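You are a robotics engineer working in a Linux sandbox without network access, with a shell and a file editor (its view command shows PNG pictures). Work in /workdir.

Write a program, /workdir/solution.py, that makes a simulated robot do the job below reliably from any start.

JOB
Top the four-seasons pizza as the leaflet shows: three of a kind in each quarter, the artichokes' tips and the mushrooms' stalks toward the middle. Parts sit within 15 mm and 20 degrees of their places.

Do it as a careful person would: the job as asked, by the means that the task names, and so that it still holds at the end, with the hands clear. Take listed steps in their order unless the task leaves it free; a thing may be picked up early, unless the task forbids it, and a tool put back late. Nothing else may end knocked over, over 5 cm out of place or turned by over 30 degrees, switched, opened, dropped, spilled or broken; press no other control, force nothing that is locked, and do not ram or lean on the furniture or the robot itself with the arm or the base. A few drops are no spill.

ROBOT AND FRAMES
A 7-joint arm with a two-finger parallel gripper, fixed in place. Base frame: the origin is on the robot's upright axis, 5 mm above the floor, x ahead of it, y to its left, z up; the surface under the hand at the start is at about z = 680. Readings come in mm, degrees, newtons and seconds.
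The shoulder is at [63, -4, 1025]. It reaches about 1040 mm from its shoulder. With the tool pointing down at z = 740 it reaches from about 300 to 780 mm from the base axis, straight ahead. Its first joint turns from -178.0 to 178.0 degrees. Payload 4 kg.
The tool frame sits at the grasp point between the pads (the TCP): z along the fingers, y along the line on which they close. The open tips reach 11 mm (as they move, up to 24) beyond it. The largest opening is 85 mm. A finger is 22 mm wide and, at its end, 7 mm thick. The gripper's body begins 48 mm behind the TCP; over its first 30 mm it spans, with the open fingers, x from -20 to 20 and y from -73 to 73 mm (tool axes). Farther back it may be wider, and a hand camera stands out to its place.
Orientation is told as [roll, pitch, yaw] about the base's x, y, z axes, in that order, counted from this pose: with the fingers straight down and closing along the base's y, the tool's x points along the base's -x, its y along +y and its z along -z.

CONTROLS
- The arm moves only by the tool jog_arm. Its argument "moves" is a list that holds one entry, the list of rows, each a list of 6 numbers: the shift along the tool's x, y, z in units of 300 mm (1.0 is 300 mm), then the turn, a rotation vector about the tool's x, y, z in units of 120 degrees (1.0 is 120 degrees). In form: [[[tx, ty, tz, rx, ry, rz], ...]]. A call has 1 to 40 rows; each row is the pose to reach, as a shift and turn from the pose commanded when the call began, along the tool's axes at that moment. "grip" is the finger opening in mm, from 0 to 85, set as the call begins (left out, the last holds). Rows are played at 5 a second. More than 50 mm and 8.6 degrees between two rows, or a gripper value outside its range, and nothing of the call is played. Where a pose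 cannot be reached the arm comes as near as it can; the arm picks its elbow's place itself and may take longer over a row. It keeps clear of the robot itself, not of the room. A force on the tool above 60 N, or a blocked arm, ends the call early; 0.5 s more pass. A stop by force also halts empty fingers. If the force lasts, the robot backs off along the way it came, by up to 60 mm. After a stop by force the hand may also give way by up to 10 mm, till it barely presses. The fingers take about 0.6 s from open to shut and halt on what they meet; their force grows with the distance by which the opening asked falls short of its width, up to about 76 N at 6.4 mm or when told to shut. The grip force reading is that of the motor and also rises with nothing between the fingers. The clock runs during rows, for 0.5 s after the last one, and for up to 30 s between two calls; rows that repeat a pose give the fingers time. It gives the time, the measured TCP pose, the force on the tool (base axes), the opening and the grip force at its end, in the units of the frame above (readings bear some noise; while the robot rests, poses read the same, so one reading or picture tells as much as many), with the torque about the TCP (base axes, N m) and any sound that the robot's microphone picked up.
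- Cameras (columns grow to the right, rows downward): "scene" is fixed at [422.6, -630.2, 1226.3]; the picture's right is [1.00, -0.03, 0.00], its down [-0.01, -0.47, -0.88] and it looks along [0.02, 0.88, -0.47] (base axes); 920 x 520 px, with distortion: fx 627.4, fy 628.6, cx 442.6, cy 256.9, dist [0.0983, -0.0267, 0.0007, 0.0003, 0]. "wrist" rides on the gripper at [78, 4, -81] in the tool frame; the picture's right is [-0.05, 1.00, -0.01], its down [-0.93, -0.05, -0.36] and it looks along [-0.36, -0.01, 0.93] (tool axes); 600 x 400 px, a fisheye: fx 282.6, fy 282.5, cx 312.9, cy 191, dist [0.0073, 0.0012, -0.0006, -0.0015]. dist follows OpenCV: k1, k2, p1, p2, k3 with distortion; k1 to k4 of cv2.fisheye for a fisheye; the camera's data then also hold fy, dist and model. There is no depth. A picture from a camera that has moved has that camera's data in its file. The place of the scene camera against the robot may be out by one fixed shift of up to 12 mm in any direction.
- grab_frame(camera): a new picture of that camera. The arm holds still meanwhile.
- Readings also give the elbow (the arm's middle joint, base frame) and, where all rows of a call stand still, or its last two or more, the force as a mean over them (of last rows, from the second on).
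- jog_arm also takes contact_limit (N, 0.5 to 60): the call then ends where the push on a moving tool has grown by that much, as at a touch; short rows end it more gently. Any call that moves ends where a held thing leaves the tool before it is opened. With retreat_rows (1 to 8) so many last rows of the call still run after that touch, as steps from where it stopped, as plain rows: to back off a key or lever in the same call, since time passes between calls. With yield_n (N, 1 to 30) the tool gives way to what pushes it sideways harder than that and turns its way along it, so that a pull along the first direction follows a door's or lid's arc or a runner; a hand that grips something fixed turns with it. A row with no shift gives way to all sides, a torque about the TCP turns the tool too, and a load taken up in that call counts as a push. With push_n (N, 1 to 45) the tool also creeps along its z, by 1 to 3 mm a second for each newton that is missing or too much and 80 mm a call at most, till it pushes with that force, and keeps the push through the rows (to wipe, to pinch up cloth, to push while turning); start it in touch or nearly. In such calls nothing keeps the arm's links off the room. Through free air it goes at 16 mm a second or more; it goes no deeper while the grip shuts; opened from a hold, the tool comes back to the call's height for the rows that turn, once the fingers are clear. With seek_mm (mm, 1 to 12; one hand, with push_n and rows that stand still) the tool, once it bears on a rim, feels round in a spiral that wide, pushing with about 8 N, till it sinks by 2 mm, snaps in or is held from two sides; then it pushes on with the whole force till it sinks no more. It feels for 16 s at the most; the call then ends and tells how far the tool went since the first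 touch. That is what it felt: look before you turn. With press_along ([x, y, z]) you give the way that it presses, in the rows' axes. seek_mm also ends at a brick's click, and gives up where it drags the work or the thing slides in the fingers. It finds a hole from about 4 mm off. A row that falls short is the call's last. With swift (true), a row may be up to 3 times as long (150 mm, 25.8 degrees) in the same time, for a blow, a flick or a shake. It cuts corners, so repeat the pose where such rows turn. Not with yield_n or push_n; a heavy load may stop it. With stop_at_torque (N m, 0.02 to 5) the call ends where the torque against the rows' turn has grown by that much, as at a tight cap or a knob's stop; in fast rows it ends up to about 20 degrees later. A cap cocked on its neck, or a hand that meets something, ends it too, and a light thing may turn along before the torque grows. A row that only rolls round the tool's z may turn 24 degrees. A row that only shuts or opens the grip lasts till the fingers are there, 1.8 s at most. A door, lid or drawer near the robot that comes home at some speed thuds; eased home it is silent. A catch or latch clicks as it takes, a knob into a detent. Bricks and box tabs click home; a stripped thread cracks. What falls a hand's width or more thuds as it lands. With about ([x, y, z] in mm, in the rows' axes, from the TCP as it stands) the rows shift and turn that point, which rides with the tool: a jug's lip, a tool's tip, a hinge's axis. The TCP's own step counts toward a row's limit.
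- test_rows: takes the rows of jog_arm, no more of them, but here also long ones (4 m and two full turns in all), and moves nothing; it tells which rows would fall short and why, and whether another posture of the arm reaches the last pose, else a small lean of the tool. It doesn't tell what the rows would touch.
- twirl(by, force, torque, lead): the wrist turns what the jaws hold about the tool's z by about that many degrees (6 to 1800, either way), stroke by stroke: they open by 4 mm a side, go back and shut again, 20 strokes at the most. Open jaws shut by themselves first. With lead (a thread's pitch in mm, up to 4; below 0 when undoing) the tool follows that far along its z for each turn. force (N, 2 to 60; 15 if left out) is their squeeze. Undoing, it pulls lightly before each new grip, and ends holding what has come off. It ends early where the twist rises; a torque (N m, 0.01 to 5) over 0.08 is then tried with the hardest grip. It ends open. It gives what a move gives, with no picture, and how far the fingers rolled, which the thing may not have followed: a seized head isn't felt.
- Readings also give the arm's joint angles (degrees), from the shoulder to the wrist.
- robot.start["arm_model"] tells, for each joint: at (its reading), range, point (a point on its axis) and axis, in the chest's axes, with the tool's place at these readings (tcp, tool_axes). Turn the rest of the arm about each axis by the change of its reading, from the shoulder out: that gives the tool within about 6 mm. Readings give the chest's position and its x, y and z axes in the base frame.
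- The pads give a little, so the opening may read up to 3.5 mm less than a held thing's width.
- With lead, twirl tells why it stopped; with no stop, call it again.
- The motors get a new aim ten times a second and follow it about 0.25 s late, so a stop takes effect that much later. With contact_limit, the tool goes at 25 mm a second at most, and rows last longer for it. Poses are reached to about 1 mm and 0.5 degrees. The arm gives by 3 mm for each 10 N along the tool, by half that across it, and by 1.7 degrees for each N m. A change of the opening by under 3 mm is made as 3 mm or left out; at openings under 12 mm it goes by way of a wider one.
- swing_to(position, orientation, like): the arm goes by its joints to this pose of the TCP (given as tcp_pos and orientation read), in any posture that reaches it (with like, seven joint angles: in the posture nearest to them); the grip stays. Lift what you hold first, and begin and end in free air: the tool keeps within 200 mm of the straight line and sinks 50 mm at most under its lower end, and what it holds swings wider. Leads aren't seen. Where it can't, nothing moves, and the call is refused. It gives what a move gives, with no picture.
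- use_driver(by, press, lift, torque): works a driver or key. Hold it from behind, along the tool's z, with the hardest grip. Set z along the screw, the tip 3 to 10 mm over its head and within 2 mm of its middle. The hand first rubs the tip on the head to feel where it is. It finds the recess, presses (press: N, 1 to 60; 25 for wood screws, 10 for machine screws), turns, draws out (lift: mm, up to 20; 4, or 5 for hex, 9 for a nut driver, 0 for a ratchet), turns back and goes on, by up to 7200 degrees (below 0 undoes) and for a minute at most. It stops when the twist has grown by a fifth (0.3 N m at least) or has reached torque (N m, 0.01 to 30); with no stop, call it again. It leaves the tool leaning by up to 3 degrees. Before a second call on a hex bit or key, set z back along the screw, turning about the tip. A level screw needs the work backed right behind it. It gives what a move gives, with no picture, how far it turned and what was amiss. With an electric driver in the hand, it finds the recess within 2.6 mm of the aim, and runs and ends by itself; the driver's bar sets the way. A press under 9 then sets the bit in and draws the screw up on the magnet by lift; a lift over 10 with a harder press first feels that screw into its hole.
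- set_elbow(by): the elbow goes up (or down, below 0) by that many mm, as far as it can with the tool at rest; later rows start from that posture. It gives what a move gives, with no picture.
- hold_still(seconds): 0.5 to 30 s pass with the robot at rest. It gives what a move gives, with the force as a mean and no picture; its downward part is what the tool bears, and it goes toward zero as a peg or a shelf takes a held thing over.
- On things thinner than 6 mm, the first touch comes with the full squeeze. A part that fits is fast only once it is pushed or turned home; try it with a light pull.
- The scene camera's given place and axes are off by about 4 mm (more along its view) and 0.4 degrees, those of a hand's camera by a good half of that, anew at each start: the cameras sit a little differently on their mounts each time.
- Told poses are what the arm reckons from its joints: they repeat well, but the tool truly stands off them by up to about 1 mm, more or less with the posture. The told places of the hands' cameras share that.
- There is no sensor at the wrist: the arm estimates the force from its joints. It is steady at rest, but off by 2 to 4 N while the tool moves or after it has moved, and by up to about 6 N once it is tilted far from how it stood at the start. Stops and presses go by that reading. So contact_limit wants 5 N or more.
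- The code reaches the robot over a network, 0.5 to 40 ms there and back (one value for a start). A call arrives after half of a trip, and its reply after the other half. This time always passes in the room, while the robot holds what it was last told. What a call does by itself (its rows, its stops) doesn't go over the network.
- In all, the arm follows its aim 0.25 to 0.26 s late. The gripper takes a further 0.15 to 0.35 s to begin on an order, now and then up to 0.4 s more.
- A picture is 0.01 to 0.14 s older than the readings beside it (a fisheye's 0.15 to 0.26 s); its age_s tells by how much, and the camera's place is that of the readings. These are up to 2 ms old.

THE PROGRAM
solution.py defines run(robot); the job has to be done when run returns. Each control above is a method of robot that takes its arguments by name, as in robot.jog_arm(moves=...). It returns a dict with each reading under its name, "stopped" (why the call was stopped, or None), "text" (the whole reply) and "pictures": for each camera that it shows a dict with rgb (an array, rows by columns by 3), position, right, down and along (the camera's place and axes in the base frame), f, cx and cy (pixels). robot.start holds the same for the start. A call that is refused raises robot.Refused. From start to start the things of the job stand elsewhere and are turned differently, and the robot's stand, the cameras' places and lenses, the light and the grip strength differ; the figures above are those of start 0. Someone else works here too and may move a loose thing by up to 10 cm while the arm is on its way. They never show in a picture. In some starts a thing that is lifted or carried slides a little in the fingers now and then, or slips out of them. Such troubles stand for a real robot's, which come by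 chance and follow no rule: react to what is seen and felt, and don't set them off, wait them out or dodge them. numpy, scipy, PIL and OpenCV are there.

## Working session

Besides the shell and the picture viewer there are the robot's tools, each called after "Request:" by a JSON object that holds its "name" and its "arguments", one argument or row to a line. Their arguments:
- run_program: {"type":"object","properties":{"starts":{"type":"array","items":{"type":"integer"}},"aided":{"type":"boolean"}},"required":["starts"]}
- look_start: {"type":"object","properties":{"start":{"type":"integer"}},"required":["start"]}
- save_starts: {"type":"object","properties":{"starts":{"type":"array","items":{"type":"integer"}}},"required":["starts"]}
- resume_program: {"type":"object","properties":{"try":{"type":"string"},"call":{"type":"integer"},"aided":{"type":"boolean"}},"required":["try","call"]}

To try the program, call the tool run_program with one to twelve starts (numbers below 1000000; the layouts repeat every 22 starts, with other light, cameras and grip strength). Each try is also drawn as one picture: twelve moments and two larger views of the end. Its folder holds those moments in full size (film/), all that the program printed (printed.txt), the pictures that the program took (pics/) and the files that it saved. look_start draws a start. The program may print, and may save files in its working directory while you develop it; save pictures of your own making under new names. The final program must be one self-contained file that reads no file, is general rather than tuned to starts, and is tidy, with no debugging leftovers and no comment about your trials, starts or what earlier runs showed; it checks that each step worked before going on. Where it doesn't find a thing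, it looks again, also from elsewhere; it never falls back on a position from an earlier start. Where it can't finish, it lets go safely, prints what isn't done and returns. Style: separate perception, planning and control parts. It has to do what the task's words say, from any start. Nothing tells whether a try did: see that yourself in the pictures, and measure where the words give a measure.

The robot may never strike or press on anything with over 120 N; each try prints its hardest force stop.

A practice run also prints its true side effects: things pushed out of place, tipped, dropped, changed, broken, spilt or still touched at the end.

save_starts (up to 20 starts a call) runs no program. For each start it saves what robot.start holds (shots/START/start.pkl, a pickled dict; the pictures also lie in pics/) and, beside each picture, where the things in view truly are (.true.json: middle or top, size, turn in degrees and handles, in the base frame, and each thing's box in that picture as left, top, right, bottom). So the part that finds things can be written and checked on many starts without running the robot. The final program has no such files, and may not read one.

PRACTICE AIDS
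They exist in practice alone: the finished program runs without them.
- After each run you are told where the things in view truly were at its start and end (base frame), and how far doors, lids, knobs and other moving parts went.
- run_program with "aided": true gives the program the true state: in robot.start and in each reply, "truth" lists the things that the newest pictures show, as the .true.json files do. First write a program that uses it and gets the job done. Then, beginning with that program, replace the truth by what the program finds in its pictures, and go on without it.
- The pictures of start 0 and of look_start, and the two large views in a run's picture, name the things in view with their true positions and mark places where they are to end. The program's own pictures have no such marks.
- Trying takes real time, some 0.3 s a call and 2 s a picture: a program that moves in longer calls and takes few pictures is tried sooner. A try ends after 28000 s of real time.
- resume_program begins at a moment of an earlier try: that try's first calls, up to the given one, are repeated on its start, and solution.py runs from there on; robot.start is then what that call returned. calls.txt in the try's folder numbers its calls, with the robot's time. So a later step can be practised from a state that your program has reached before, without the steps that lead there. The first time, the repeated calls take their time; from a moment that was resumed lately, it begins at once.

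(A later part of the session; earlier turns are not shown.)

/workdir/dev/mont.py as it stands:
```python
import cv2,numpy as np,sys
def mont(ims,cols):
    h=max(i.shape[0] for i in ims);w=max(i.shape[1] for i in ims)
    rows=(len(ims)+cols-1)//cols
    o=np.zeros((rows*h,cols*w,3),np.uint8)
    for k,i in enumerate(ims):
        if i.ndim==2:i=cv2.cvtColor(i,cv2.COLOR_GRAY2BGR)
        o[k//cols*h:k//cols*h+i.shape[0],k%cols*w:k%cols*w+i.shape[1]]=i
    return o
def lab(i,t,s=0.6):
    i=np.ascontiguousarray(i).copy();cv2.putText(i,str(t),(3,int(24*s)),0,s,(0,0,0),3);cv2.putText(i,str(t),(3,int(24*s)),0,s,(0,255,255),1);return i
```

```bash
cd /workdir && cat dev/src/20_view.py dev/src/40_parts.py dev/src/60_transfer.py
```

```text
# ----------------------------------------------------------------------------------------
# Perception
# ----------------------------------------------------------------------------------------

LIKELY = 0.45       # The least score at which something is worth a closer look.
SURE = 0.55         # The least score at which a pizza, real or drawn, counts as seen.


def edge_field(channels, blur=0.8, faint=0.035):
    """Edge directions as doubled angles (cos, sin), weighted by a saturating strength."""
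    smooth = cv2.GaussianBlur(channels, (0, 0), blur)
    dx = cv2.Scharr(smooth, cv2.CV_32F, 1, 0, scale=1 / 32)
    dy = cv2.Scharr(smooth, cv2.CV_32F, 0, 1, scale=1 / 32)
    weights = np.array([1.0, 2.0, 1.0], np.float32)
    xx, yy, xy = (dx * dx) @ weights, (dy * dy) @ weights, (dx * dy) @ weights
    strength = np.sqrt(xx + yy) + 1e-6
    return np.dstack([xx - yy, 2 * xy]) / (strength * (strength + faint))[..., None]


class View:
    """A picture of the hand camera, with where it was taken from."""

    def __init__(self, picture, hand, opening, mount_error=(0.0, 0.0, 0.0)):
        self.rgb = np.ascontiguousarray(picture["rgb"], np.uint8)
        self.hand, self.opening = hand, opening
        self.position = np.asarray(picture["position"], float) + hand.axes @ mount_error
        self.axes = np.array([picture[name] for name in ("right", "down", "along")], float).T
        self.focal = np.array([picture["f"], picture.get("fy", picture["f"])], np.float32)
        self.centre = np.array([picture["cx"], picture["cy"]], np.float32)
        self.lens = [float(k) for k in picture["dist"][:4]]

    def project(self, points):
        """Pixel positions of points of the base frame, through the fisheye lens."""
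        local = (points - self.position).astype(np.float32) @ self.axes.astype(np.float32)
        aside = np.sqrt(local[..., 0] ** 2 + local[..., 1] ** 2) + 1e-6
        angle = np.arctan2(aside, local[..., 2])
        square, (k1, k2, k3, k4) = np.minimum(angle * angle, 2.0), self.lens
        bent = angle * (1 + square * (k1 + square * (k2 + square * (k3 + square * k4))))
        return local[..., :2] * (bent / aside)[..., None] * self.focal + self.centre

    @cached_property
    def clear(self):
        """1 where the picture shows the room, 0 on the fingers and outside the lens."""
        rows, columns = np.indices(self.rgb.shape[:2])
        radius = np.hypot(columns - self.centre[0], rows - self.centre[1])
        lit = cv2.blur(self.rgb.max(axis=2), (5, 5)) > 20
        mask = (radius < radius[lit].max(initial=0) - 8).astype(np.uint8)
        for block in finger_blocks(self.opening):
            corners = np.round(self.project(self.hand.to_world(block))).astype(np.int32)
            cv2.fillConvexPoly(mask, cv2.convexHull(corners), 0)
        return cv2.erode(mask, np.ones((3, 3)), borderValue=0).astype(np.float32)

    @cached_property
    def channels(self):
        """Logarithms of brightness, red over green and green over blue."""
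        red, green, blue = cv2.split(np.log(self.rgb.astype(np.float32) + 12))
        tint = cv2.GaussianBlur(np.dstack([red - green, green - blue]), (0, 0), 0.7)
        return np.dstack([(red + green + blue) / 3, tint])

    @cached_property
    def edges(self):
        return edge_field(self.channels)

    def sample(self, points, *layers):
        """The given layers of this picture at a 2-D array of points."""
        pixels = self.project(points)
        return [cv2.remap(layer, pixels, None, cv2.INTER_LINEAR) for layer in layers]

    def steepness(self, points):
        """The cosine of the angle between the vertical and the sight line to points."""
        return unit(self.position - points)[..., 2]

    def shows(self, point, margin):
        return self.sample(plane_grid(point, margin, margin), self.clear)[0].min() > 0.5


def match(view, shape, poses, mask=None):
    """How well a shape at each of several poses fits a picture: (edges, contrasts...)."""
    frames = turned(poses[:, YAW], poses[:, LEAN_X:]) * poses[:, None, [SIZE, SIZE, TALL]]
    origins = poses[:, :3]
    if shape.radii:
        frames = frames * shape.radii
        origins = origins + frames[:, :, 2]
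        sight = unit(np.linalg.solve(frames, (view.position - origins)[..., None])[..., 0])
        aside = unit(np.cross(sight, (1.0, 0.0, 0.0)))
        frames = frames @ np.stack([aside, np.cross(sight, aside), sight], -1)
    frames, origins = frames.transpose(0, 2, 1), origins[:, None]

    points, runs = origins + shape.edges[:, :3] @ frames, shape.edges[:, 3:6] @ frames
    field, seen = view.sample(points, view.edges, view.clear if mask is None else mask)
    feet = shape.edges[:, 6] > 0
    walls = unit(np.cross(runs[:, feet], frames[:, None, 2]))
    weight = np.ones_like(seen)
    weight[:, feet] = np.clip(6 * (walls * unit(view.position - points[:, feet])).sum(-1), 0, 1)
    u, v = np.moveaxis(unit(view.project(points + 0.5 * unit(runs)) - view.project(points)), -1, 0)
    agreement = field[..., 0] * (v * v - u * u) - field[..., 1] * 2 * u * v
    counted = np.maximum((weight * seen).sum(1), 0.5 * weight.sum(1))
    terms = [(agreement * weight * seen).sum(1) / counted]

    for channel, high, low in shape.contrasts:
        values, seen = view.sample(origins + np.r_[high, low] @ frames, view.channels, view.clear)
        values, share = values @ channel, seen / (seen.sum(1, keepdims=True) + 1e-6)
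        wanted = np.r_[np.ones(len(high)), -np.ones(len(low))]
        wanted = wanted - (share * wanted).sum(1, keepdims=True)
        values = values - (share * values).sum(1, keepdims=True)
        spread = np.sqrt((share * values ** 2).sum(1) + 0.04 ** 2)
        terms.append((share * values * wanted).sum(1) / spread * np.minimum(1, 2.5 * seen.mean(1)))
    return np.stack(terms, 1)


def score(views, shape, poses):
    """The fit of a shape at each pose over several pictures, from about 0 up to 1."""
    terms = np.mean([match(view, shape, poses) for view in views], axis=0)
    return (terms[:, 0] + terms[:, 1:].mean(1)) / 2


def climb(rate, start, spread, rounds=9, count=90):
    """The best vector near `start` by a narrowing random search, with its rating."""
    random = np.random.default_rng(0)
    steps = np.diag(spread)[np.asarray(spread) > 0] if np.ndim(spread) == 1 else np.array(spread)
    middle = best = np.zeros(len(steps))
    cover = np.eye(len(steps))
    for _ in range(rounds):
        trials = np.vstack([best, middle, random.multivariate_normal(middle, cover, count)])
        ratings = rate(start + trials @ steps)
        leaders = trials[np.argsort(-ratings)[:count // 7]]
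        best, middle = leaders[0], leaders.mean(0)
        cover = 0.25 * cover + 0.9 * np.atleast_2d(np.cov(leaders.T))
    return start + best @ steps, float(ratings.max())


def fit(views, shape, pose, spread, **effort):
    return climb(lambda poses: score(views, shape, poses), pose, spread, **effort)


@dataclass(eq=False)
class Part:
    """A topping as it was last seen, and how well its model fitted."""
    kind: Kind
    pose: np.ndarray
    score: float


class Mosaic:
    """Pictures merged into one that is seen from straight above."""

    def __init__(self, views, middle, half, step):
        self.grid, self.step = plane_grid(middle, half, step), step
        total, weights = 0.0, 0.0
        for view in views:
            channels, seen = view.sample(self.grid, view.channels, view.clear)
            steepness = cv2.resize(view.steepness(self.grid[::8, ::8]), seen.shape)
            weight = ((seen > 0.99) * (steepness > 0.5) * steepness ** 60).astype(np.float32)
            total, weights = total + channels * weight[..., None], weights + weight
        self.seen = weights > 0
        nearest = ndimage.distance_transform_edt(~self.seen, return_distances=False,
                                                 return_indices=True)
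        self.channels = (total / (weights[..., None] + 1e-30))[tuple(nearest)]
        self.edges = cv2.split(edge_field(self.channels) * self.seen[..., None])

    def _summed(self, image, offsets, weights):
        """At each cell, the weighted sum of an image at level offsets from it."""
        cells = np.round(offsets[:, :2] / self.step).astype(int)
        half = np.abs(cells).max()
        kernel = np.zeros((2 * half + 1,) * 2, np.float32)
        np.add.at(kernel, (cells[:, 1] + half, cells[:, 0] + half), weights)
        return cv2.filter2D(image, -1, kernel)

    def scores(self, shape, yaw, size):
        """What score() gives for a shape of this turn and size, at every cell."""
        frame = (turned(yaw) * size * (shape.radii or 1)).T
        tops = shape.edges[shape.edges[:, 6] == 0]
        points, (u, v, _) = tops[:, :3] @ frame, unit(tops[:, 3:6] @ frame).T
        total = (self._summed(self.edges[0], points, (v * v - u * u) / len(tops))
                 - self._summed(self.edges[1], points, 2 * u * v / len(tops)))
        for channel, high, low in shape.contrasts:
            values, points = self.channels @ np.float32(channel), np.r_[high, low] @ frame
            wanted, share = np.r_[np.ones(len(high)), -np.ones(len(low))], 1 / len(points)
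            spread = np.sqrt(self._summed(values ** 2, points, share)
                             - self._summed(values, points, share) ** 2 + 0.04 ** 2)
            agreement = self._summed(values, points, (wanted - wanted.mean()) * share) / spread
            total += agreement / len(shape.contrasts)
        return total / 2 * self.seen

    def guesses(self, shape, period, like, allowed, count=7):
        """The likeliest poses of a shape; size, height and level are those of pose `like`."""
        best, turn = np.zeros((2, *self.seen.shape), np.float32)
        for yaw in np.arange(0, period, 15):
            scores = self.scores(shape, yaw, like[SIZE]) * allowed
            turn[scores > best] = yaw
            best = np.maximum(best, scores)
        peaks = (best == ndimage.maximum_filter(best, round(30 / self.step))) & (best > 0.12)
        order = np.argsort(-best[peaks])[:count]
        return [pose_vector(x, y, like[Z], yaw, like[SIZE], like[TALL])
                for (x, y, _), yaw in zip(self.grid[peaks][order], turn[peaks][order])]


def find_parts(views, kinds, like, half, relief):
    """What looks like toppings within `half` of pose `like`, the likeliest first."""
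    step = (views[0].position[Z] - like[Z]) / 320
    mosaic = Mosaic(views, like[:3] + 12 * UP, half, step)
    allowed = relief.room_at(mosaic.grid) > 12
    found = []
    for kind, shape in ((kind, shape) for kind in kinds for shape in kind.shapes):
        for guess in mosaic.guesses(shape, kind.period, like, allowed):
            seeing = [view for view in views if view.shows(guess[:3], 20)]
            seeing.sort(key=lambda view: -view.steepness(guess[:3]))
            if len(seeing) >= 2:
                found.append(Part(kind, *fit(seeing[:4], shape, guess, pose_vector(1.5, 1.5, 5, 8),
                                             rounds=7)))
    found = sorted((part for part in found if part.score > LIKELY), key=lambda part: -part.score)
    return [part for index, part in enumerate(found)
            if all(gap(part.pose, better.pose) > 14 for better in found[:index])]


def track(view, part, shift, turn):
    """A part in one picture, at its known level and within a shift and turn of its pose."""
    shape = part.kind.shapes[0]
    turns = np.arange(-min(turn, part.kind.period / 2), min(turn + 1, part.kind.period / 2), 15)
    spots = plane_grid(part.pose[:3], shift, 1.5).reshape(-1, 3)
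    poses = np.c_[spots, np.tile(part.pose[YAW:], (len(spots), 1))]
    leaders = []
    for trials in (poses + pose_vector(yaw=yaw) for yaw in turns):
        ratings = score([view], shape, trials)
        leaders.append((trials[ratings.argmax()], ratings.max()))
    leaders.sort(key=lambda found: -found[1])
    fits = [fit([view], shape, pose, pose_vector(0.7, 0.7, 0, 8), rounds=6, count=60)
            for pose, _ in leaders[:3]]
    return Part(part.kind, *max(fits, key=lambda found: found[1]))


def refine(views, part):
    """A part's pose from several pictures; it leans only if that fits much better."""
    shape = part.kind.shapes[0]
    level = Part(part.kind, *fit(views, shape, part.pose, pose_vector(0.5, 0.5, 1, 4)))
    if shape.radii:
        return level
    rise = np.radians(10) * part.kind.height
    leaning = Part(part.kind, *fit(views, shape, level.pose, [
        pose_vector(x=0.7), pose_vector(y=0.7), pose_vector(z=1.5), pose_vector(yaw=4),
        pose_vector(y=rise, lean=(10, 0)), pose_vector(x=-rise, lean=(0, 10))], rounds=12))
    better = leaning.score > level.score + 0.05 and np.hypot(*leaning.pose[LEAN_X:]) > 8
    return leaning if better else level


def measure_part(views, part):
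    """A part near where it was last seen, from close pictures taken side by side."""
    upright = Part(part.kind, np.r_[part.pose[:LEAN_X], 0, 0], 0.0)
    spots = [track(view, upright, 12, 180) for view in views]
    top = 0.8 * part.kind.height * UP
    pose = max(spots, key=lambda spot: spot.score).pose.copy()
    pose[:3] = nearest_to_rays([view.position for view in views],
                               [spot.pose[:3] + top for spot in spots]) - top
    return refine(views, Part(part.kind, pose, 0.0))


class Clutter:
    """Sharp edges around a part: they mark rims and things that a finger could meet."""
    HALF = 60

    def __init__(self, views, part):
        self.middle = part.pose[:3] + 8 * UP
        grid = plane_grid(self.middle, self.HALF, 1.0)
        own = to_world(part.pose, np.r_[part.kind.footprint, part.kind.body])
        total, count = 0.0, 1e-3
        for view in views:
            mask = view.clear.copy()
            cv2.fillConvexPoly(mask, cv2.convexHull(view.project(own).round().astype(np.int32)), 0)
            channels, seen = view.sample(grid, view.channels, mask)
            seen = ndimage.binary_erosion(seen > 0.99, iterations=4)
            total += np.linalg.norm(edge_field(channels), axis=-1) * seen
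            count += seen
        self.density = cv2.GaussianBlur(np.clip((total / count - 0.4) / 0.25, 0, 1), (0, 0), 1.5)

    def area_met(self, hand, width, opening):
        """How much of the ground that closing fingers sweep lies on or behind a sharp edge."""
        side, x, y = np.meshgrid((1, -1), np.arange(-FINGER_HALF_WIDTH, FINGER_HALF_WIDTH + 1),
                                 np.arange(opening / 2 + FINGER_THICKNESS, width / 2, -1))
        points = hand.to_world(np.stack([x, side * y, np.full_like(x, tip_reach(opening))], -1))
        cells = np.moveaxis(points - self.middle, -1, 0)[1::-1] + self.HALF
        density = ndimage.map_coordinates(self.density, cells, order=1)
        return np.maximum.accumulate(density[..., ::-1] ** 2, axis=-1).sum()


@dataclass(eq=False)
class Place:
    """Where a topping belongs, in the frame of the pizza."""
    kind: Kind
    spot: np.ndarray

    def pose(self, pizza, part):
        return pose_vector(*to_world(pizza, self.spot), pizza[YAW] + bearing(-self.spot),
                           part.pose[SIZE], part.pose[TALL])

    def errors(self, pizza, part):
        """How far a part is from sitting here: a distance and an angle."""
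        goal = self.pose(pizza, part)
        turn = wrap(part.pose[YAW] - goal[YAW], self.kind.period)
        return np.linalg.norm(part.pose[:3] - goal[:3]), np.linalg.norm([turn, *part.pose[LEAN_X:]])

    def holds(self, pizza, part, tolerance):
        return part.kind is self.kind and np.less(self.errors(pizza, part), tolerance).all()


@dataclass
class Transfer:
    """A way to take a part and to set it down."""
    way: tuple              # The angle, pitch and shift that grasp_pose() takes.
    opening: float
    extra_turn: float       # By how much it is set down turned from its goal.
    cost: float


def grasp_pose(part, angle, pitch, shift):
    """The hand round a part, and the part's width between the fingers.

    They close at an angle to the part, pitched about that line and shifted across it.
    """
    frame = turned(part.pose[YAW], part.pose[LEAN_X:])
    axes = frame @ turned(angle - 90, pitch * heading(angle)[:2]) @ POINTING_DOWN
    outline = to_world(part.pose, part.kind.footprint)
    along = outline @ axes[:, 1]
    ends = along.min(), along.max()
    middle = np.mean([outline[np.abs(along - end) < 1.5].mean(0) for end in ends], 0)
    middle += axes[:, 1] * (np.mean(ends) - middle @ axes[:, 1])
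    slope, width = axes[:, 0] @ frame[:, 2], np.ptp(along)
    contact = np.clip(shift - 14 * slope, -6, 6)
    height = part.kind.tip_height + abs(slope) * FINGER_HALF_WIDTH + slope * contact
    return Hand(middle + height * frame[:, 2] - axes @ (contact, 0, tip_reach(width)), axes), width


def between_pads(part, hand):
    """The middle and width of a part along the line on which the pads close.

    Its turn is known only roughly, so the width is taken at its largest.
    """
    rim = part.kind.footprint + 0.6 * part.kind.height * UP
    spans = []
    for turn in (-3, 0, 3):
        x, y, _ = ((to_world(part.pose + pose_vector(yaw=turn), rim) - hand.point) @ hand.axes).T
        spans.append(y[np.abs(x) < np.abs(x).min() + FINGER_HALF_WIDTH + 1.5])
    widest = max(spans, key=np.ptp)
    return (widest.min() + widest.max()) / 2, np.ptp(widest)


def on_pizza(pose, pizza):
    return gap(pose, pizza) < TIN_RADIUS * pizza[SIZE]


def headroom(points, pizza):
    """How far points have to rise to clear the pizza's strips and crust."""
    local = (points - pizza[:3]) @ turned(pizza[YAW])
    into_strip = STRIP_HALF_WIDTH * pizza[SIZE] - np.abs(local[:, :2]).min(1)
    into_crust = np.hypot(local[:, 0], local[:, 1]) - SAUCE_RADIUS * pizza[SIZE]
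    heights = np.maximum(STRIP_HEIGHT * np.clip((into_strip + 1.5) / 3, 0, 1),
                         CRUST_HEIGHT * np.clip((into_crust + 1.5) / 9, 0, 1))
    return max(0.0, (heights * pizza[TALL] + 0.7 - local[:, 2]).max())


def crowding(points, others):
    """A cost for points that come near other toppings."""
    bodies = [to_world(other.pose, other.kind.body) for other in others
              if gap(other.pose, points.mean(0)) < 85]
    if not bodies:
        return 0.0
    return float(np.interp(cdist(points, np.vstack(bodies)).min(), (1.8, 3, 6), (60, 12, 0)))


def plan_transfer(space, part, goal, pizza, others, clutter, failed):
    """The cheapest way to bring a part to a goal, or None; `failed` grasps are avoided.

    Where the arm can't turn the part far enough in one go, it is turned as far as it can be.
    """
    def weigh(way, extra_turn, cost):
        grasp, width = grasp_pose(part, *way)
        release = hand_to_bring(part.pose, grasp, goal + pose_vector(yaw=extra_turn))
        fingers = release.to_world(finger_points(width + LET_GO))
        taking, opening = _best_opening(grasp, width, pizza, others, clutter)
        repeats = sum(abs(grasp.axes[:, 1] @ hand.axes[:, 1]) > 0.95
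                      and gap(grasp.point, hand.point) < 25 for hand in failed)
        cost += taking + 2 * headroom(fingers, pizza) + crowding(fingers, others) + 25 * repeats
        return Transfer(way, opening, extra_turn, cost)

    for shortfall in (0, 30, -30, 60, -60, 90, -90, 135, -135, 180):
        options = []
        for (angle, cost), flip, extra_turn in itertools.product(
                part.kind.grips, (0, 180), shortfall + np.arange(0, 360, part.kind.period)):
            pitches = _pitches(space, part, angle + flip, goal + pose_vector(yaw=extra_turn))
            for (pitch, strain), shift in itertools.product(pitches, (0, 5, -5)):
                options.append(weigh((angle + flip, pitch, shift), extra_turn,
                                     cost + strain + abs(shift)))
        if options:
            return min(options, key=lambda option: option.cost)
    return None


def _pitches(space, part, angle, goal):
    """Pitches at which the hand can both take a part and set it down, each with a cost."""
    for pitch in (0, 10, -10, 18, -18, 26, -26, 34, -34, 42, -42):
        grasp, _ = grasp_pose(part, angle, pitch, 0)
        hands = [hand.shifted(rise * UP) for hand in (grasp, hand_to_bring(part.pose, grasp, goal))
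                 for rise in (0, HOVER)]
        if all(space.reach.allows(hand) for hand in hands):
            room = min(space.room(hand) for hand in hands)
            if room > -4:
                yield pitch, 0.3 * abs(pitch) + 1.5 * max(0, space.MARGIN - room)
            if room > space.MARGIN:
                return


def _best_opening(grasp, width, pizza, others, clutter):
    """The cost of lowering the fingers round a part, and the opening that is best for it."""
    options = []
    for play, cost in ((14, 0), (9, 2), (5.5, 7)):
        fingers = grasp.to_world(finger_points(width + play))
        if on_pizza(grasp.point, pizza):
            cost += 5 * headroom(fingers, pizza)
        else:
            area = clutter.area_met(grasp, width, width + play)
            cost += 1.5 * np.sqrt(area) + 0.12 * area
        options.append((cost + crowding(fingers, others), width + play))
    return min(options)
```

```bash
cd /workdir && cat dev/src/50_arm_model.py dev/src/55_space.py dev/hook_drag.py dev/hook_log.py
```

```text
# ----------------------------------------------------------------------------------------
# Planning
# ----------------------------------------------------------------------------------------

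ROW_MM = 42.0
ROW_DEGREES = 7.5
WRIST_TURN_LIMIT = 160.0
SURVEY_HEIGHT = 450.0       # Of the camera over the pizza.
HOVER = 28.0                # Of the hand over where it grips or lets go.
LET_GO = 6.0                # By how much the fingers open beyond a part's width.


def hand_at(point, yaw, lean=(0.0, 0.0)):
    return Hand(np.asarray(point, float), turned(yaw, lean) @ POINTING_DOWN)


def turn_between(a, b):
    """The rotation vector, in the axes of hand `a`, that turns it into `b`."""
    return Rotation.from_matrix(a.axes.T @ b.axes).as_rotvec(degrees=True)


def eased_shares(length):
    """Shares of a way that is `length` full rows long, with a slow first and last row."""
    steps = np.r_[0.4, np.ones(max(0, int(np.ceil(length - 0.8)))), 0.4]
    return np.cumsum(steps) / steps.sum()


class Reach:
    """What the arm can reach with its elbow straight up."""

    def __init__(self, start):
        model = start["arm_model"]
        points = np.array([*model["point"], model["tcp"]]) + start["chest position"]
        self.shoulder = np.r_[points[0, :2], points[1, 2]]
        self.upper, self.fore, self.hand = np.linalg.norm(np.diff(points[1::2], axis=0), axis=1)

    def outward(self, point):
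        """The bearing of a point from the shoulder."""
        return bearing(point[:2] - self.shoulder[:2])

    def wrist(self, hand):
        return hand.point - self.hand * hand.axes[:, 2]

    def joints(self, hand):
        """The seven joint angles, and the direction of the forearm."""
        line = self.wrist(hand) - self.shoulder
        span, upper, fore = np.linalg.norm(line), self.upper, self.fore
        raised, bend = np.arccos(np.clip([(upper ** 2 + span ** 2 - fore ** 2) / (2 * upper * span),
                                          (span ** 2 - upper ** 2 - fore ** 2) / (2 * upper * fore)],
                                         -1, 1))
        tilt = np.arccos(line[2] / span) - raised
        out, left = heading(bearing(line)), heading(bearing(line) + 90)
        sine, cosine = np.sin(tilt + bend), np.cos(tilt + bend)
        forearm = np.array([out * cosine - UP * sine, left, out * sine + UP * cosine])
        local = forearm @ hand.axes
        flex = np.copysign(np.arccos(np.clip(local[2, 2], -1, 1)), local[0, 2])
        roll = -np.arctan(local[1, 2] / (local[0, 2] + 1e-9)) if abs(local[1, 2]) > 0.05 else 0.0
        twist = np.arctan2(local[1, 0] - local[0, 1], local[0, 0] + local[1, 1])
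        angles = np.degrees([tilt, 0, bend, roll, flex, np.pi - twist - roll])
        return np.r_[bearing(line), wrap(angles)], forearm[2]

    def strain(self, hand):
        """0 for a pose within easy reach, whatever the last joint's angle; else more.

        The wrist stays bent one way, since it can flip over where it is straight.
        """
        _, _, _, bend, roll, flex, _ = self.joints(hand)[0]
        stretch = np.linalg.norm(self.wrist(hand) - self.shoulder) - (self.upper + self.fore - 14)
        return sum(max(0.0, over)
                   for over in (stretch, bend - 141, flex - 111, 16 - flex, abs(roll) - 66))

    def allows(self, hand, slack=0.0):
        return self.strain(hand) <= slack and abs(self.joints(hand)[0][6]) < WRIST_TURN_LIMIT + slack

    def eased(self, hand):
        """The same pose, leant toward or away from the shoulder as far as its reach needs."""
        if self.strain(hand) == 0:
            return hand
        axis = heading(self.outward(hand.point) + 90)[:2]
        tried = []
        for angle in itertools.chain.from_iterable((-a, a) for a in range(2, 56, 2)):
            tried.append(Hand(hand.point, turned(0.0, axis * angle) @ hand.axes))
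            if self.strain(tried[-1]) == 0:
                return tried[-1]
        return min(tried, key=self.strain)

    def line(self, start, goal):
        """Poses along a straight way, turning the way round that the last joint allows."""
        (yaw, lean), (end_yaw, end_lean) = (yaw_and_lean(hand.axes @ POINTING_DOWN)
                                            for hand in (start, goal))
        change = self.joints(goal)[0] - self.joints(start)[0]
        turn = change[0] + change[6] + wrap(end_yaw - yaw - change[0] - change[6])
        shift, leaning = goal.point - start.point, end_lean - lean
        length = max(np.linalg.norm(shift) / ROW_MM, np.hypot(turn, np.hypot(*leaning)) / ROW_DEGREES)
        if length < 0.01:
            return []
        return [self.eased(hand_at(start.point + s * shift, yaw + s * turn, lean + s * leaning))
                for s in eased_shares(length)[:-1]] + [goal]


class Space:
    """Where the hand can be and go among the things on the table."""
    MARGIN = 20.0           # Kept from tall things wherever that is possible.
    TRAVEL_HEIGHT = 72.0    # Of the grasp point over the table.

    def __init__(self, reach, view):
        self.reach, self.relief = reach, None
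        self.mount = view.hand.axes.T @ (view.position - view.hand.point)
        self.sight = view.hand.axes.T @ view.axes @ unit(np.array([0.0, -0.22, 1.0]))
        fingers = [(0, side * y, z, radius) for side in (1, -1)
                   for y, z, radius in ((26, 6, 20), (36, -32, 28))]
        body = [(0, 44, -72, 32), (0, -44, -72, 32), (*self.mount + (0, 0, -14), 34),
                (-24, 0, -115, 38), (25, 0, -115, 42), *((0, 0, -z, 50) for z in range(160, 320, 50))]
        self.balls = np.array(fingers + body, float)
        self.body = slice(len(fingers), None)

    def room(self, hand):
        """The least distance of the hand and the forearm from what is on the table."""
        if self.relief is None:
            return np.inf
        forearm = self.reach.wrist(hand) - np.outer(np.linspace(60, self.reach.fore, 5),
                                                    self.reach.joints(hand)[1])
        middles = np.r_[hand.to_world(self.balls[:, :3]), forearm]
        radii = np.r_[self.balls[:, 3], np.full(len(forearm), 60)]
        over_dishes = (middles[:, 2] - radii)[self.body] - self.relief.table - 25
        return min((self.relief.room_at(middles) - radii).min(), over_dishes.min())

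    def viewpoints(self, target, distance, offsets, near, toward=None):
        """Hand poses, at level offsets from one another, whose camera shows a target.

        The camera looks nearly straight down, or from the direction `toward` if given.
        """
        out = self.reach.outward(target)
        usual_yaw = yaw_and_lean(near.axes @ POINTING_DOWN)[0] + out - self.reach.outward(near.point)
        slants = [(abs(angle), angle * heading(out + 90)[:2]) for angle in range(-48, 49, 8)]
        if toward is not None:
            slants = [(abs(angle - 20), angle * unit(np.cross(UP, toward))[:2]) for angle in (10, 20, 30)]
        options = sorted(itertools.product(range(-180, 180, 30), slants),
                         key=lambda option: abs(option[0]) + 8 * option[1][0])
        best, most_room = None, 0.0
        for turn, (_, lean) in options:
            axes = turned(usual_yaw + turn, lean) @ POINTING_DOWN
            back = -axes @ self.sight if toward is None else toward
            if -back @ axes @ self.sight < 0.85 or abs(-back @ axes[:, 0] - self.sight[0]) > 0.15:
                continue
            camera = target[:3] + distance * back
            hands = [Hand(camera + axes @ (np.r_[offset, 0] - self.mount), axes) for offset in offsets]
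            if all(self.reach.allows(hand) for hand in hands):
                room = min(self.room(hand) for hand in hands)
                if room > self.MARGIN:
                    return hands
                if room > most_room:
                    best, most_room = hands, room
        return best

    def survey(self, pizza, side):
        """Two rows of poses, high over the table, whose pictures cover all within reach."""
        out = self.reach.outward(pizza)
        rows = []
        for ahead, way in ((-30, -1), (170, 1)):
            rows.append([])
            for aside in np.arange(-495, 496, 55) * way:
                camera = pizza[:3] + SURVEY_HEIGHT * UP + aside * heading(out + 90) + ahead * heading(out)
                direction = self.reach.outward(camera)
                camera -= heading(direction) * max(0, gap(camera, self.reach.shoulder) - 660)
                rows[-1].append(self.looking_down(camera, out + wrap(direction - out) / 2 - 90 * side))
        return rows

    def looking_down(self, camera, yaw):
        """The hand pose that has the camera at a point, with the table below well in view."""
        hand = hand_at(camera, yaw, 12 * heading(yaw + 90)[:2])
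        for _ in range(3):
            hand = self.reach.eased(Hand(camera - hand.axes @ self.mount, hand.axes))
        return hand

    def route(self, start, goal):
        """Poses up, across and down to a goal: the shortest way with room, else the widest."""
        wanted = min(self.MARGIN, self.room(start) - 2, self.room(goal) - 2)
        detours = [None] + [(end, distance * heading(angle)) for end in (0, 1)
                            for distance in (100, 200) for angle in range(0, 360, 45)]

        def length(option):
            rise, detour = option
            via = start.point if detour is None else (start, goal)[detour[0]].point + detour[1]
            return 3 * rise + gap(start.point, via) + gap(via, goal.point) + 100 * bool(detour)

        best, most_room = None, min(0.0, wanted) - 10
        for rise, detour in sorted(itertools.product((0, 50, 120, 200, 300), detours), key=length):
            stops = [start, *self._stops(start, goal, rise, detour), goal]
            path = [hand for a, b in zip(stops, stops[1:]) for hand in self.reach.line(a, b)]
            if all(self.reach.allows(hand, slack=8) for hand in path):
                room = min((self.room(hand) for hand in path), default=np.inf)
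                if room >= wanted:
                    return path
                if room > most_room:
                    best, most_room = path, room
        return best

    def _stops(self, start, goal, rise, detour):
        level = self.relief.table + self.TRAVEL_HEIGHT + rise if self.relief else -np.inf
        ends = [self.reach.eased(hand.shifted(UP * max(0, level - hand.point[Z])))
                for hand in (start, goal)]
        if detour is None:
            return ends
        via = ends[detour[0]].point + detour[1]
        turns = [turned(self.reach.outward(via) - self.reach.outward(end.point)) for end in ends]
        middle = [self.reach.eased(Hand(via, turn @ end.axes)) for turn, end in zip(turns, ends)]
        return [ends[0], *middle, ends[1]]




def run(robot):
    log=open('log.txt','w',buffering=1);c=Cook(robot);arm=c.arm;reach=c.reach
    T=robot.start['truth'];NAME={'artichoke quarter':ARTICHOKE,'mushroom slice':MUSHROOM}
    low=min(t['foot_top_z'][0] for t in T if t['name'] in NAME or t['name']=='olive')
    for t in [t for t in T if t['name'] in NAME and t['foot_top_z'][0]>low+2]:
        kind=NAME[t['name']];D=[d for d in T if 'dish' in d['name']];first=True
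        for press in ((1.5,3) if kind is MUSHROOM else (1,2)):
            p=np.r_[t['centre'][:2],t['foot_top_z'][1]+tip_reach(2)]
            O=[h for h in (hand_at(p,t['yaw']+f) for f in(0,180)) if reach.allows(h) and reach.allows(h.shifted(30*UP))]
            if not O:break
            g=O[0]
            if first:
                top=reach.eased(g.shifted(280*UP));h=arm.commanded
                up=reach.eased(Hand(np.r_[h.point[:2],top.point[2]],h.axes))
                c.move(reach.line(h,up)+reach.line(up,top),2)
                D=[d for d in robot.grab_frame(camera='wrist')['truth'] if 'dish' in d['name']]+D
                d=min(D,key=lambda d:gap(d['centre'],p));L=(np.array(d['centre'])-p)@turned(d['yaw']);way=unit(turned(d['yaw'])@(np.sign(L)*(1,1,0)))
            first=False
            c.move(reach.line(arm.commanded,g.shifted(20*UP)))
            arm.follow([g.shifted(z*UP) for z in(10,5,2,0,-press)]);z0=arm.hand.point[2]-g.point[2]+press;f0=arm.reading['contact_force']
            arm.follow([g.shifted(way*s-press*UP) for s in np.arange(1,6)*2.]);z1=arm.hand.point[2]-g.point[2]+press;mv=(arm.hand.point-g.point)@way
            c.move([g.shifted(way*10+z*UP) for z in(3,20,60)])
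            R=robot.grab_frame(camera='wrist')['truth']+robot.grab_frame(camera='scene')['truth']
            n=min([u for u in R if u['name']==t['name']],key=lambda u:gap(u['centre'],p));e=[u for u in R if u['name']==d['name']]
            print(kind.name[:4],press,f"dz {z0:.1f} {z1:.1f} F{f0[2]} hand {mv:.1f} part {(np.array(n['centre'])-t['centre'])@way:.1f} turn {wrap(n['yaw']-t['yaw']):.0f} dish {gap(e[0]['centre'],d['centre']) if e else -1:.0f}",file=log);t=n


# ---- dev hook ----
_run=run
def run(robot):
    import pickle,time,traceback,builtins
    G=globals();log=open('log.txt','w',buffering=1);ev=open('ev.pkl','wb');S=dict(n=0,truth=[],depth=0,cook=None);t0=time.time()
    NM={'artichoke':'artichoke quarter','mushroom':'mushroom slice'}
    def L(*a): builtins.print(*a,file=log)
    def R(x,d=1): return np.round(np.asarray(x,float),d).tolist()
    def plain(x):
        if isinstance(x,View):return ('view',getattr(x,'id',-1))
        if isinstance(x,Part):return ('part',x.kind.name,x.pose.copy(),x.score)
        if isinstance(x,Hand):return ('hand',x.point,x.axes)
        if isinstance(x,Kind):return ('kind',x.name)
        if isinstance(x,Transfer):return dict(x.__dict__)
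        if isinstance(x,(list,tuple)):return [plain(y) for y in x]
        if isinstance(x,np.ndarray):return x.copy()
        return x if isinstance(x,(int,float,str,np.floating)) else None
    def true_of(p):
        T=[t for t in S['truth'] if t['name']==NM.get(p.kind.name,p.kind.name) and 'centre' in t]
        if not T:return ''
        t=min(T,key=lambda t:gap(t['centre'],p.pose))
        return f" err {R(p.pose[:2]-t['centre'][:2])} z{p.pose[2]-t['foot_top_z'][0]:.1f} yaw{wrap(p.pose[3]-t['yaw'],p.kind.period):.0f} tilt{t['tilt']}"
    def show(x):
        if isinstance(x,Part):return f"{x.kind.name[:4]} {R(x.pose[:4])} {R(x.pose[4:],2)} s{x.score:.2f}"+true_of(x)
        if isinstance(x,Transfer):return str(R([*x.way,x.opening,x.extra_turn,x.cost]))
        if isinstance(x,(list,tuple)):return '; '.join(show(y) for y in x[:16])
        if isinstance(x,np.ndarray):return str(R(x,2)) if x.size<10 else ''
        if isinstance(x,Kind):return x.name
        return str(x)[:40]
    def spy(name):
        f=G[name]
        def g(*a,**k):
            A=plain(a);S['depth']+=1;t=time.process_time()
            try:r=f(*a,**k)
            finally:S['depth']-=1
            if not S['depth']:L(f"  {name}[{S['n']}] {time.process_time()-t:.1f}s",show(r));pickle.dump((name,A,plain(r)),ev)
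            return r
        G[name]=g
    for n in 'track measure_part pose_in_hand plan_transfer measure_pizza follow_pizza pizza_in_place find_parts find_drawing read_drawing mount_error quarter_turn'.split():
        if n in G:spy(n)
    def look(self):
        r=self.robot.grab_frame(camera='wrist');v=View(r['pictures']['wrist'],self.hand,self.opening,self.mount_error)
        S['n']+=1;v.id=S['n'];T=r.get('truth') or [];S['truth']=T['things'] if isinstance(T,dict) else T
        pickle.dump(('look',v.id,{**{k:v.__dict__[k] for k in('opening','position','axes','focal','centre','lens')},'png':cv2.imencode('.png',v.rgb)[1],'hand':(v.hand.point,v.hand.axes),'truth':S['truth']}),ev);ev.flush()
        return v
    Arm.look=look
    _arr=Arm._arrived
    def arr(self,reading,goal):
        r=_arr(self,reading,goal)
        if S.get('feel') is not None:S['feel'].append(f"{reading['grasp_force']}"+'!'*(not r));return r
        y,l=yaw_and_lean(self.hand.axes@POINTING_DOWN)
        L(f"    t{reading['time']:.0f}/{time.time()-t0:.0f} at {R(self.hand.point)} y{y:.0f} l{np.hypot(*l):.0f} off {np.linalg.norm(self.hand.point-goal.point):.1f} {np.linalg.norm(turn_between(self.hand,goal)):.1f} w{S.get('ask',85):.1f}/{self.opening} g{reading['grasp_force']} F{reading['contact_force']} j{[int(j) for j in self.joints]}",'STOP '+str(reading['stopped'])[:150] if reading['stopped'] else '',reading.get('sound') or '')
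        return r
    Arm._arrived=arr
    _fo=Arm.follow
    def fo(self,path,opening=None,*a,**k):
        if opening is not None:S['ask']=opening
        return _fo(self,path,opening,*a,**k)
    Arm.follow=fo
    _fe=Arm.feel
    def fe(self):
        S['feel']=[];r=_fe(self);L(f"  feel {S.get('ask',85):.1f} {self.opening} {r:.2f}",*S['feel']);S['feel']=None;return r
    Arm.feel=fe
    _lo=Cook.lower
    def lo(self,goal):
        r=_lo(self,goal)
        if r:L(f"  LEFT {r:.1f}")
        return r
    Cook.lower=lo
    _rel=Relief.__init__
    def rel(self,*a):_rel(self,*a);pickle.dump(('relief',{**self.__dict__,'points':self.points[::8].astype(np.float32),'room':self.room.astype(np.float16)},None),ev)
    Relief.__init__=rel
    _fill=Cook.fill
    def fill(self,place,*a):
        S['cook']=self
        if not self.filled(place,self.FAIR):L('FILL',place.kind.name,R(place.spot[:2]))
        return _fill(self,place,*a)
    Cook.fill=fill
    G['print']=lambda *a:(builtins.print(*a),L('PRINT',*a))
    try:_run(robot)
    except Exception:L(traceback.format_exc());builtins.print(traceback.format_exc()[-600:])
    c=S['cook']
    if c:pickle.dump(('end',[c.pizza,plain(c.parts)],S['truth']),ev)
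    if c:
        try:
            T=[t for t in S['truth'] if t['name']=='pizza base']
            for pl in c.places if T else []:
                P=T[0];pz=pose_vector(*P['centre'][:2],0,c.pizza[3]+wrap(P['yaw']-c.pizza[3],90),P['size'][0]/290,1)
                g=to_world(pz,pl.spot);Q=[t for t in S['truth'] if t['name']==NM.get(pl.kind.name,pl.kind.name)]
                t=min(Q,key=lambda t:gap(t['centre'],g),default=None)
                S.setdefault('res',[]).append(f"{gap(t['centre'],g):.0f}/{abs(wrap(t['yaw']-pz[3]-bearing(-pl.spot),pl.kind.period)):.0f}"+(f"t{t['tilt']}" if t['tilt']>3 else '') if t else 'none')
            L('RESULT',*S.get('res',[]))
        except Exception:L(traceback.format_exc())
    ev.close();L('END',round(time.time()-t0))
```

```bash
cd /workdir && ls runs | tail -12; for d in runs/016*; do echo $d; ls $d; cat $d/log.txt; tail -8 $d/calls.txt | cut -c1-300; done; cat dev/util.py; cat dev/t_dish.py; cat dev/t_tight.py
```

```text
014_start11
014_start5
015_start11
015_start17
015_start20
015_start6
015_start7
015_start8
016_start17
016_start33
016_start6
016_start7
runs/016_start17
calls.txt
film
film.png
log.txt
pics
printed.txt
solution.py
arti 1 dz 1.3 1.0 F6.4 hand 10.7 part 8.0 turn 0 dish 0
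5 9.4 s jog_arm
6 10.9 s jog_arm
7 10.9 s grab_frame
8 10.9 s grab_frame
9 12.4 s jog_arm
10 15.1 s jog_arm
11 17.0 s jog_arm
12 18.0 s jog_arm
runs/016_start33
calls.txt
film
film.png
log.txt
pics
printed.txt
solution.py
mush 1.5 dz 1.0 1.1 F4.8 hand 9.8 part 10.2 turn 0 dish 0
7 16.6 s jog_arm
8 18.9 s jog_arm
9 18.9 s grab_frame
10 18.9 s grab_frame
11 20.5 s jog_arm
12 22.4 s jog_arm
13 24.9 s jog_arm
14 26.0 s jog_arm
runs/016_start6
calls.txt
film
film.png
log.txt
pics
printed.txt
solution.py
arti 1 dz 0.7 0.6 F0.4 hand 10.3 part 10.9 turn 1 dish 0
arti 2 dz 1.6 1.6 F2.2 hand 9.0 part 9.0 turn 0 dish 0
mush 1.5 dz 0.6 0.5 F-0.8 hand 10.4 part 10.0 turn 0 dish 0
20 33.8 s jog_arm
21 35.3 s jog_arm
22 35.3 s grab_frame
23 35.4 s grab_frame
24 36.9 s jog_arm
25 38.8 s jog_arm
26 41.2 s jog_arm
27 42.3 s jog_arm
runs/016_start7
calls.txt
film
film.png
log.txt
pics
printed.txt
solution.py
arti 1 dz 0.6 0.6 F0.6 hand 9.6 part 1.0 turn 0 dish 0
5 11.3 s jog_arm
6 12.9 s jog_arm
7 12.9 s grab_frame
8 12.9 s grab_frame
9 14.5 s jog_arm
10 16.4 s jog_arm
11 18.8 s jog_arm
12 19.9 s jog_arm
import sys,os,glob,json,pickle,time
sys.path.insert(0,'/workdir/dev')
os.system('cat /workdir/dev/src/*.py > /workdir/dev/sol.tmp%d; mv /workdir/dev/sol.tmp%d /workdir/dev/sol.py'%(os.getpid(),os.getpid()))
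from sol import *
import sol,tr
from mont import mont,lab
np.set_printoptions(precision=2,suppress=True,linewidth=170)
NAME={'artichoke quarter':ARTICHOKE,'mushroom slice':MUSHROOM,'ham rose':HAM,'olive':OLIVE}
def hand_of(d): return Hand(np.array(d['tcp_pos']),Rotation.from_euler('xyz',d['orientation'],degrees=True).as_matrix()@POINTING_DOWN)
def startview(s):
    d,T=tr.shot(s);return View(d['pictures']['wrist'],hand_of(d),d['gripper_width'])
def truth(s):
    T=tr.shot(s%22)[1]
    if s%22+22<40: T+=[t for t in tr.shot(s%22+22)[1] if t['name'] not in [u['name'] for u in T]]
    return T
def bgr(v): return v.rgb[...,::-1].copy()
def draw(v,shape,pose,im,k=1,o=(0,0),col=(255,0,0)):
    P=shape.edges[:,:3]
    if shape.radii:P=P*shape.radii+[0,0,shape.radii[2]]
    for p in v.project(to_world(pose,P[shape.edges[:,6]==0])): cv2.circle(im,tuple(int(x) for x in np.round((p-o+.5)*k-.5)),1 if k>2 else 0,col,-1)
    return im
def crop(v,shape,pose,h=50,k=3):
    c=np.round(v.project(pose[:3]+[0,0,8])).astype(int);o=c-h
    im=cv2.resize(cv2.warpAffine(bgr(v),np.array([[1.,0,-o[0]],[0,1,-o[1]]]),(2*h,2*h)),None,fx=k,fy=k,interpolation=2)
    return draw(v,shape,pose,im,k,o)
def revive(x):
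    if isinstance(x,dict) and 'rgb' in x:
        v=View.__new__(View);v.__dict__.update(x);v.hand=Hand(*x['hand']);return v
    if isinstance(x,dict):return {k:revive(y) for k,y in x.items()}
    if isinstance(x,list):return [revive(y) for y in x]
    return x
def data(s): return revive(pickle.load(open(sorted(glob.glob(f'/workdir/runs/*_start{s}/data.pkl'))[-1],'rb')))
def picview(f,opening=85):
    d=json.load(open(f[:-4]+'.json'));d['rgb']=cv2.imread(f)[...,::-1]
    v=View(d,Hand(np.zeros(3),np.eye(3)),opening);v.clear=np.ones(v.rgb.shape[:2],np.float32);return v
def ortho(v,p,half,res,yaw=0):
    g=plane_grid(p[:3],half,res,heading(yaw),-heading(yaw+90));return cv2.remap(bgr(v),v.project(g),None,cv2.INTER_CUBIC)
KN={k.name:k for k in KINDS}
def events(run):
    f=open(glob.glob(f'/workdir/runs/{run}/ev.pkl')[0],'rb');V={};E=[]
    def rv(x):
        if isinstance(x,tuple) and x and isinstance(x[0],str):
            if x[0]=='view':return V.get(x[1])
            if x[0]=='part':return Part(KN[x[1]],x[2],x[3])
            if x[0]=='hand':return Hand(x[1],x[2])
            if x[0]=='kind':return KN[x[1]]
        return [rv(y) for y in x] if isinstance(x,list) else x
    while 1:
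        try:n,a,r=pickle.load(f)
        except Exception:break
        if n=='look':
            v=LazyView.__new__(LazyView);v.__dict__.update(r);v.hand=Hand(*r['hand']);v.id=a;V[a]=v
        elif n=='relief':
            x=Relief.__new__(Relief);x.__dict__.update(a);x.room=x.room.astype(np.float32);E.append((n,None,x))
        else:E.append((n,rv(a),rv(r)))
    return V,E
class LazyView(View):
    @cached_property
    def rgb(self): return cv2.imdecode(self.png,1)
def tru(v,kind,p):
    T=[t for t in v.truth if NAME.get(t['name']) is kind]
    return min(T,key=lambda t:gap(t['centre'],p)) if T else None
def cut(v,p,h=60,k=2):
    c=np.round(v.project(np.asarray(p[:3],float))).astype(int);o=c-h
    return cv2.resize(cv2.warpAffine(bgr(v),np.array([[1.,0,-o[0]],[0,1,-o[1]]]),(2*h,2*h)),None,fx=k,fy=k,interpolation=2)
from util import *
from t_tight import ringdist
C=[]
for d in sorted(glob.glob('runs/01[01]_start*'))+sorted(glob.glob('runs/01[5-9]_start*')):
    if not os.path.exists(d+'/ev.pkl'):continue
    V,E=events(d[5:]);s=int(d.split('start')[1]);D={}
    for v in V.values():
        for t in v.truth:
            if 'dish' in t['name']:D[t['name']]=t
    for n,a,r in E:
        if n!='measure_part' or r.score<r.kind.sure:continue
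        t=tru(a[0][0],r.kind,r.pose)
        if not t or gap(t['centre'],r.pose)>5 or any(c['s']==s and gap(c['pose'],r.pose)<5 for c in C):continue
        dd=min(D.values(),key=lambda x:ringdist(r.pose[None],x)[0]);e=ringdist(r.pose[None],dd)[0]
        C.append(dict(s=s,kind=r.kind.name,pose=r.pose,dish=dd,edge=e,t=t,views=[{**{k:v.__dict__[k] for k in('opening','position','axes','focal','centre','lens')},'rgb':v.rgb,'hand':(v.hand.point,v.hand.axes)} for v in a[0]]))
    print(s,[(t['size']) for t in D.values()],round(r.pose[SIZE],2) if isinstance(r,Part) else '')
pickle.dump(C,open('dev/cases.pkl','wb'));print(len(C),sorted(round(c['edge']) for c in C)[:50])
from util import *
def ringdist(P,d):
    # signed distance of points to the dish's outer rectangle (neg inside)
    L=(P[:,:2]-d['centre'][:2])@turned(d['yaw'])[:2,:2];q=np.abs(L)-np.array(d['size'][:2])/2
def free(part,angle,T):
    g,W=grasp_pose(part,angle,0);out=[]
    for side in(1,-1):
        best=-6
        for play in np.arange(-6,10.1,.5):
            P=g.to_world([(x,side*(W/2+play+y),0) for x in np.linspace(-11,11,7) for y in np.linspace(0,7.5,6)])
            hit=any(((ringdist(P,d)>-3)&(ringdist(P,d)<0)).any() for d in T if 'dish' in d['name'])
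            if hit:break
            best=play
        out.append(float(best))
    return out
if __name__=='__main__':
  n=0
  for s in range(22):
    T=truth(s);sz=[t for t in T if t['name']=='pizza base'][0]['size'][0]/290
    for t in T:
        if t['name'] not in NAME:continue
        k=NAME[t['name']];part=Part(k,pose_vector(*t['centre'][:2],t['foot_top_z'][0],t['yaw'],sz,.95),1);n+=1
        F={a:free(part,a,T) for a,_ in k.grips}
        if (min(F[90])<7 and k is not HAM) or max(min(f) for f in F.values())<7:
            d=min([d for d in T if 'dish' in d['name']],key=lambda d:gap(d['centre'],part.pose))
            print(s,k.name[:4],t['centre'][:2],'top-rim',t['foot_top_z'][1]-d['foot_top_z'][1],'h',t['size'][2],'edge',round(ringdist(part.pose[None],d)[0],1),{a:min(f) for a,f in F.items() if k is not HAM or a%45==0})
  print(n,[sum('dish' in t['name'] for t in truth(s)) for s in range(22)])
```

```bash
cd /workdir && cat > solution.py <<'EOF'
def run(robot):
    print(robot.start['text'][:600])
    r=robot.jog_arm(moves=[[[0,0,-5/300,0,0,0],[0,0,-22/300,0,0,0],[0,0,-62/300,0,0,0],[0,0,-62/300,0,0,0],[0,0,-62/300,0,0,0]]])
    print(r['stopped']);print(r['text'][:700])
EOF
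cat runs/016_start7/printed.txt | cut -c1-300 | tail -20
```

```text
Traceback (most recent call last):
  File "solution.py", line 1725, in run
    c.move([g.shifted(way*10+z*UP) for z in(3,20,60)])
    ~~~~~~^^^^^^^^^^^^^^^^^^^^^^^^^^^^^^^^^^^^^^^^^^^^
  File "solution.py", line 1358, in move
    raise Mishap("a move ended early")
<run_path>.Mishap: a move ended early
```

Request:
{"name": "resume_program", "arguments": {
  "try": "016_start7",
  "call": 11
}}

```text
start 7: the program ran to its end; ended at 20 s after 1 calls; force stops 0; side effects: none; picture: runs/017_start7/film.png
truly, at the start (base frame, mm): artichoke quarter middle [62.0, 457.0, 843.0], turned 159.0 degrees; artichoke quarter middle [229.0, 538.0, 847.0], turned 68.0 degrees; artichoke quarter middle [274.0, 780.0, 843.0], turned -46.0 degrees; mushroom slice middle [482.0, 101.0, 847.0], turned 64.0 degrees; mushroom slice middle [558.0, 52.0, 847.0], turned 124.0 degrees; mushroom slice middle [599.0, 256.0, 847.0], turned -117.0 degrees; ham rose middle [539.0, 171.0, 849.0], turned -146.0 degrees; ham rose middle [-38.0, 550.0, 845.0], turned -18.0 degrees; ham rose middle [646.0, 80.0, 849.0], turned 172.0 degrees; olive middle [169.0, 742.0, 850.0], turned -128.0 degrees; olive middle [744.0, 88.0, 846.0], turned -71.0 degrees; olive middle [675.0, 344.0, 846.0], turned -109.0 degrees; pizza base middle [375.0, 384.0, 850.0], turned -57.0 degrees; artichoke dish middle [213.0, 559.0, 844.0], turned -42.0 degrees; pizza tin middle [375.0, 384.0, 844.0], turned -57.0 degrees; olive dish middle [106.0, 653.0, 844.0], turned 139.0 degrees
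truly, at the end (base frame, mm): artichoke quarter middle [62.0, 457.0, 843.0], turned 159.0 degrees; artichoke quarter middle [229.0, 547.0, 847.0], turned 68.0 degrees; artichoke quarter middle [274.0, 780.0, 843.0], turned -46.0 degrees; mushroom slice middle [482.0, 101.0, 847.0], turned 64.0 degrees; mushroom slice middle [558.0, 52.0, 847.0], turned 124.0 degrees; mushroom slice middle [599.0, 256.0, 847.0], turned -117.0 degrees; ham rose middle [539.0, 171.0, 849.0], turned -146.0 degrees; ham rose middle [-38.0, 550.0, 845.0], turned -18.0 degrees; ham rose middle [646.0, 80.0, 849.0], turned 172.0 degrees; olive middle [169.0, 742.0, 850.0], turned -128.0 degrees; olive middle [744.0, 88.0, 846.0], turned -71.0 degrees; olive middle [675.0, 344.0, 846.0], turned -109.0 degrees; artichoke dish middle [213.0, 559.0, 844.0], turned -42.0 degrees; olive dish middle [106.0, 653.0, 844.0], turned 139.0 degrees; pizza base middle [375.0, 384.0, 850.0], turned -57.0 degrees; pizza tin middle [375.0, 384.0, 844.0], turned -57.0 degrees
time: 18.8
tcp_pos: [229.4, 548.9, 877.3]
orientation: [-0.1, 0.0, -111.8]
contact_force: [-0.3, 0.7, 1.7]
mean force: [-0.33, 0.68, 1.78]
moment: [0.01, -0.18, 0.13]
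gripper_width: 0.0
grasp_force: 53.9
joint angles: [80.5, 44.4, 14.9, 72.8, -11.6, 64.2, 3.6]
elbow: [113.9, 291.0, 1324.0]
joints allow a turn about the tool's z of: [210.0, -210.0]
chest position: [-0.2, 0.0, 1024.8]
chest axes: [[1.0, 0.0, 0.0], [0.0, 1.0, 0.0], [0.0, 0.0, 1.0]]
stopped in row 3: the held thing left the tool; the commanded pose is now the measured one
time: 20.0
tcp_pos: [228.9, 549.6, 920.4]
orientation: [-0.1, 0.0, -111.8]
contact_force: [-0.6, 0.6, -1.6]
moment: [0.02, 0.03, 0.27]
gripper_width: 2.0
grasp_force: 0.1
joint angles: [80.4, 42.0, 15.0, 68.9, -10.6, 70.4, 2.7]
elbow: [113.0, 278.0, 1336.9]
joints allow a turn about the tool's z of: [200.0, -210.0]
chest position: [-0.2, 0.0, 1024.8]
chest axes: [[1.0, 0.0, 0.0], [0.0, 1.0, 0.0], [0.0, 0.0, 1.0]]
stopped in row 3: the held thing left the tool; the commanded pose is now the measured one
```

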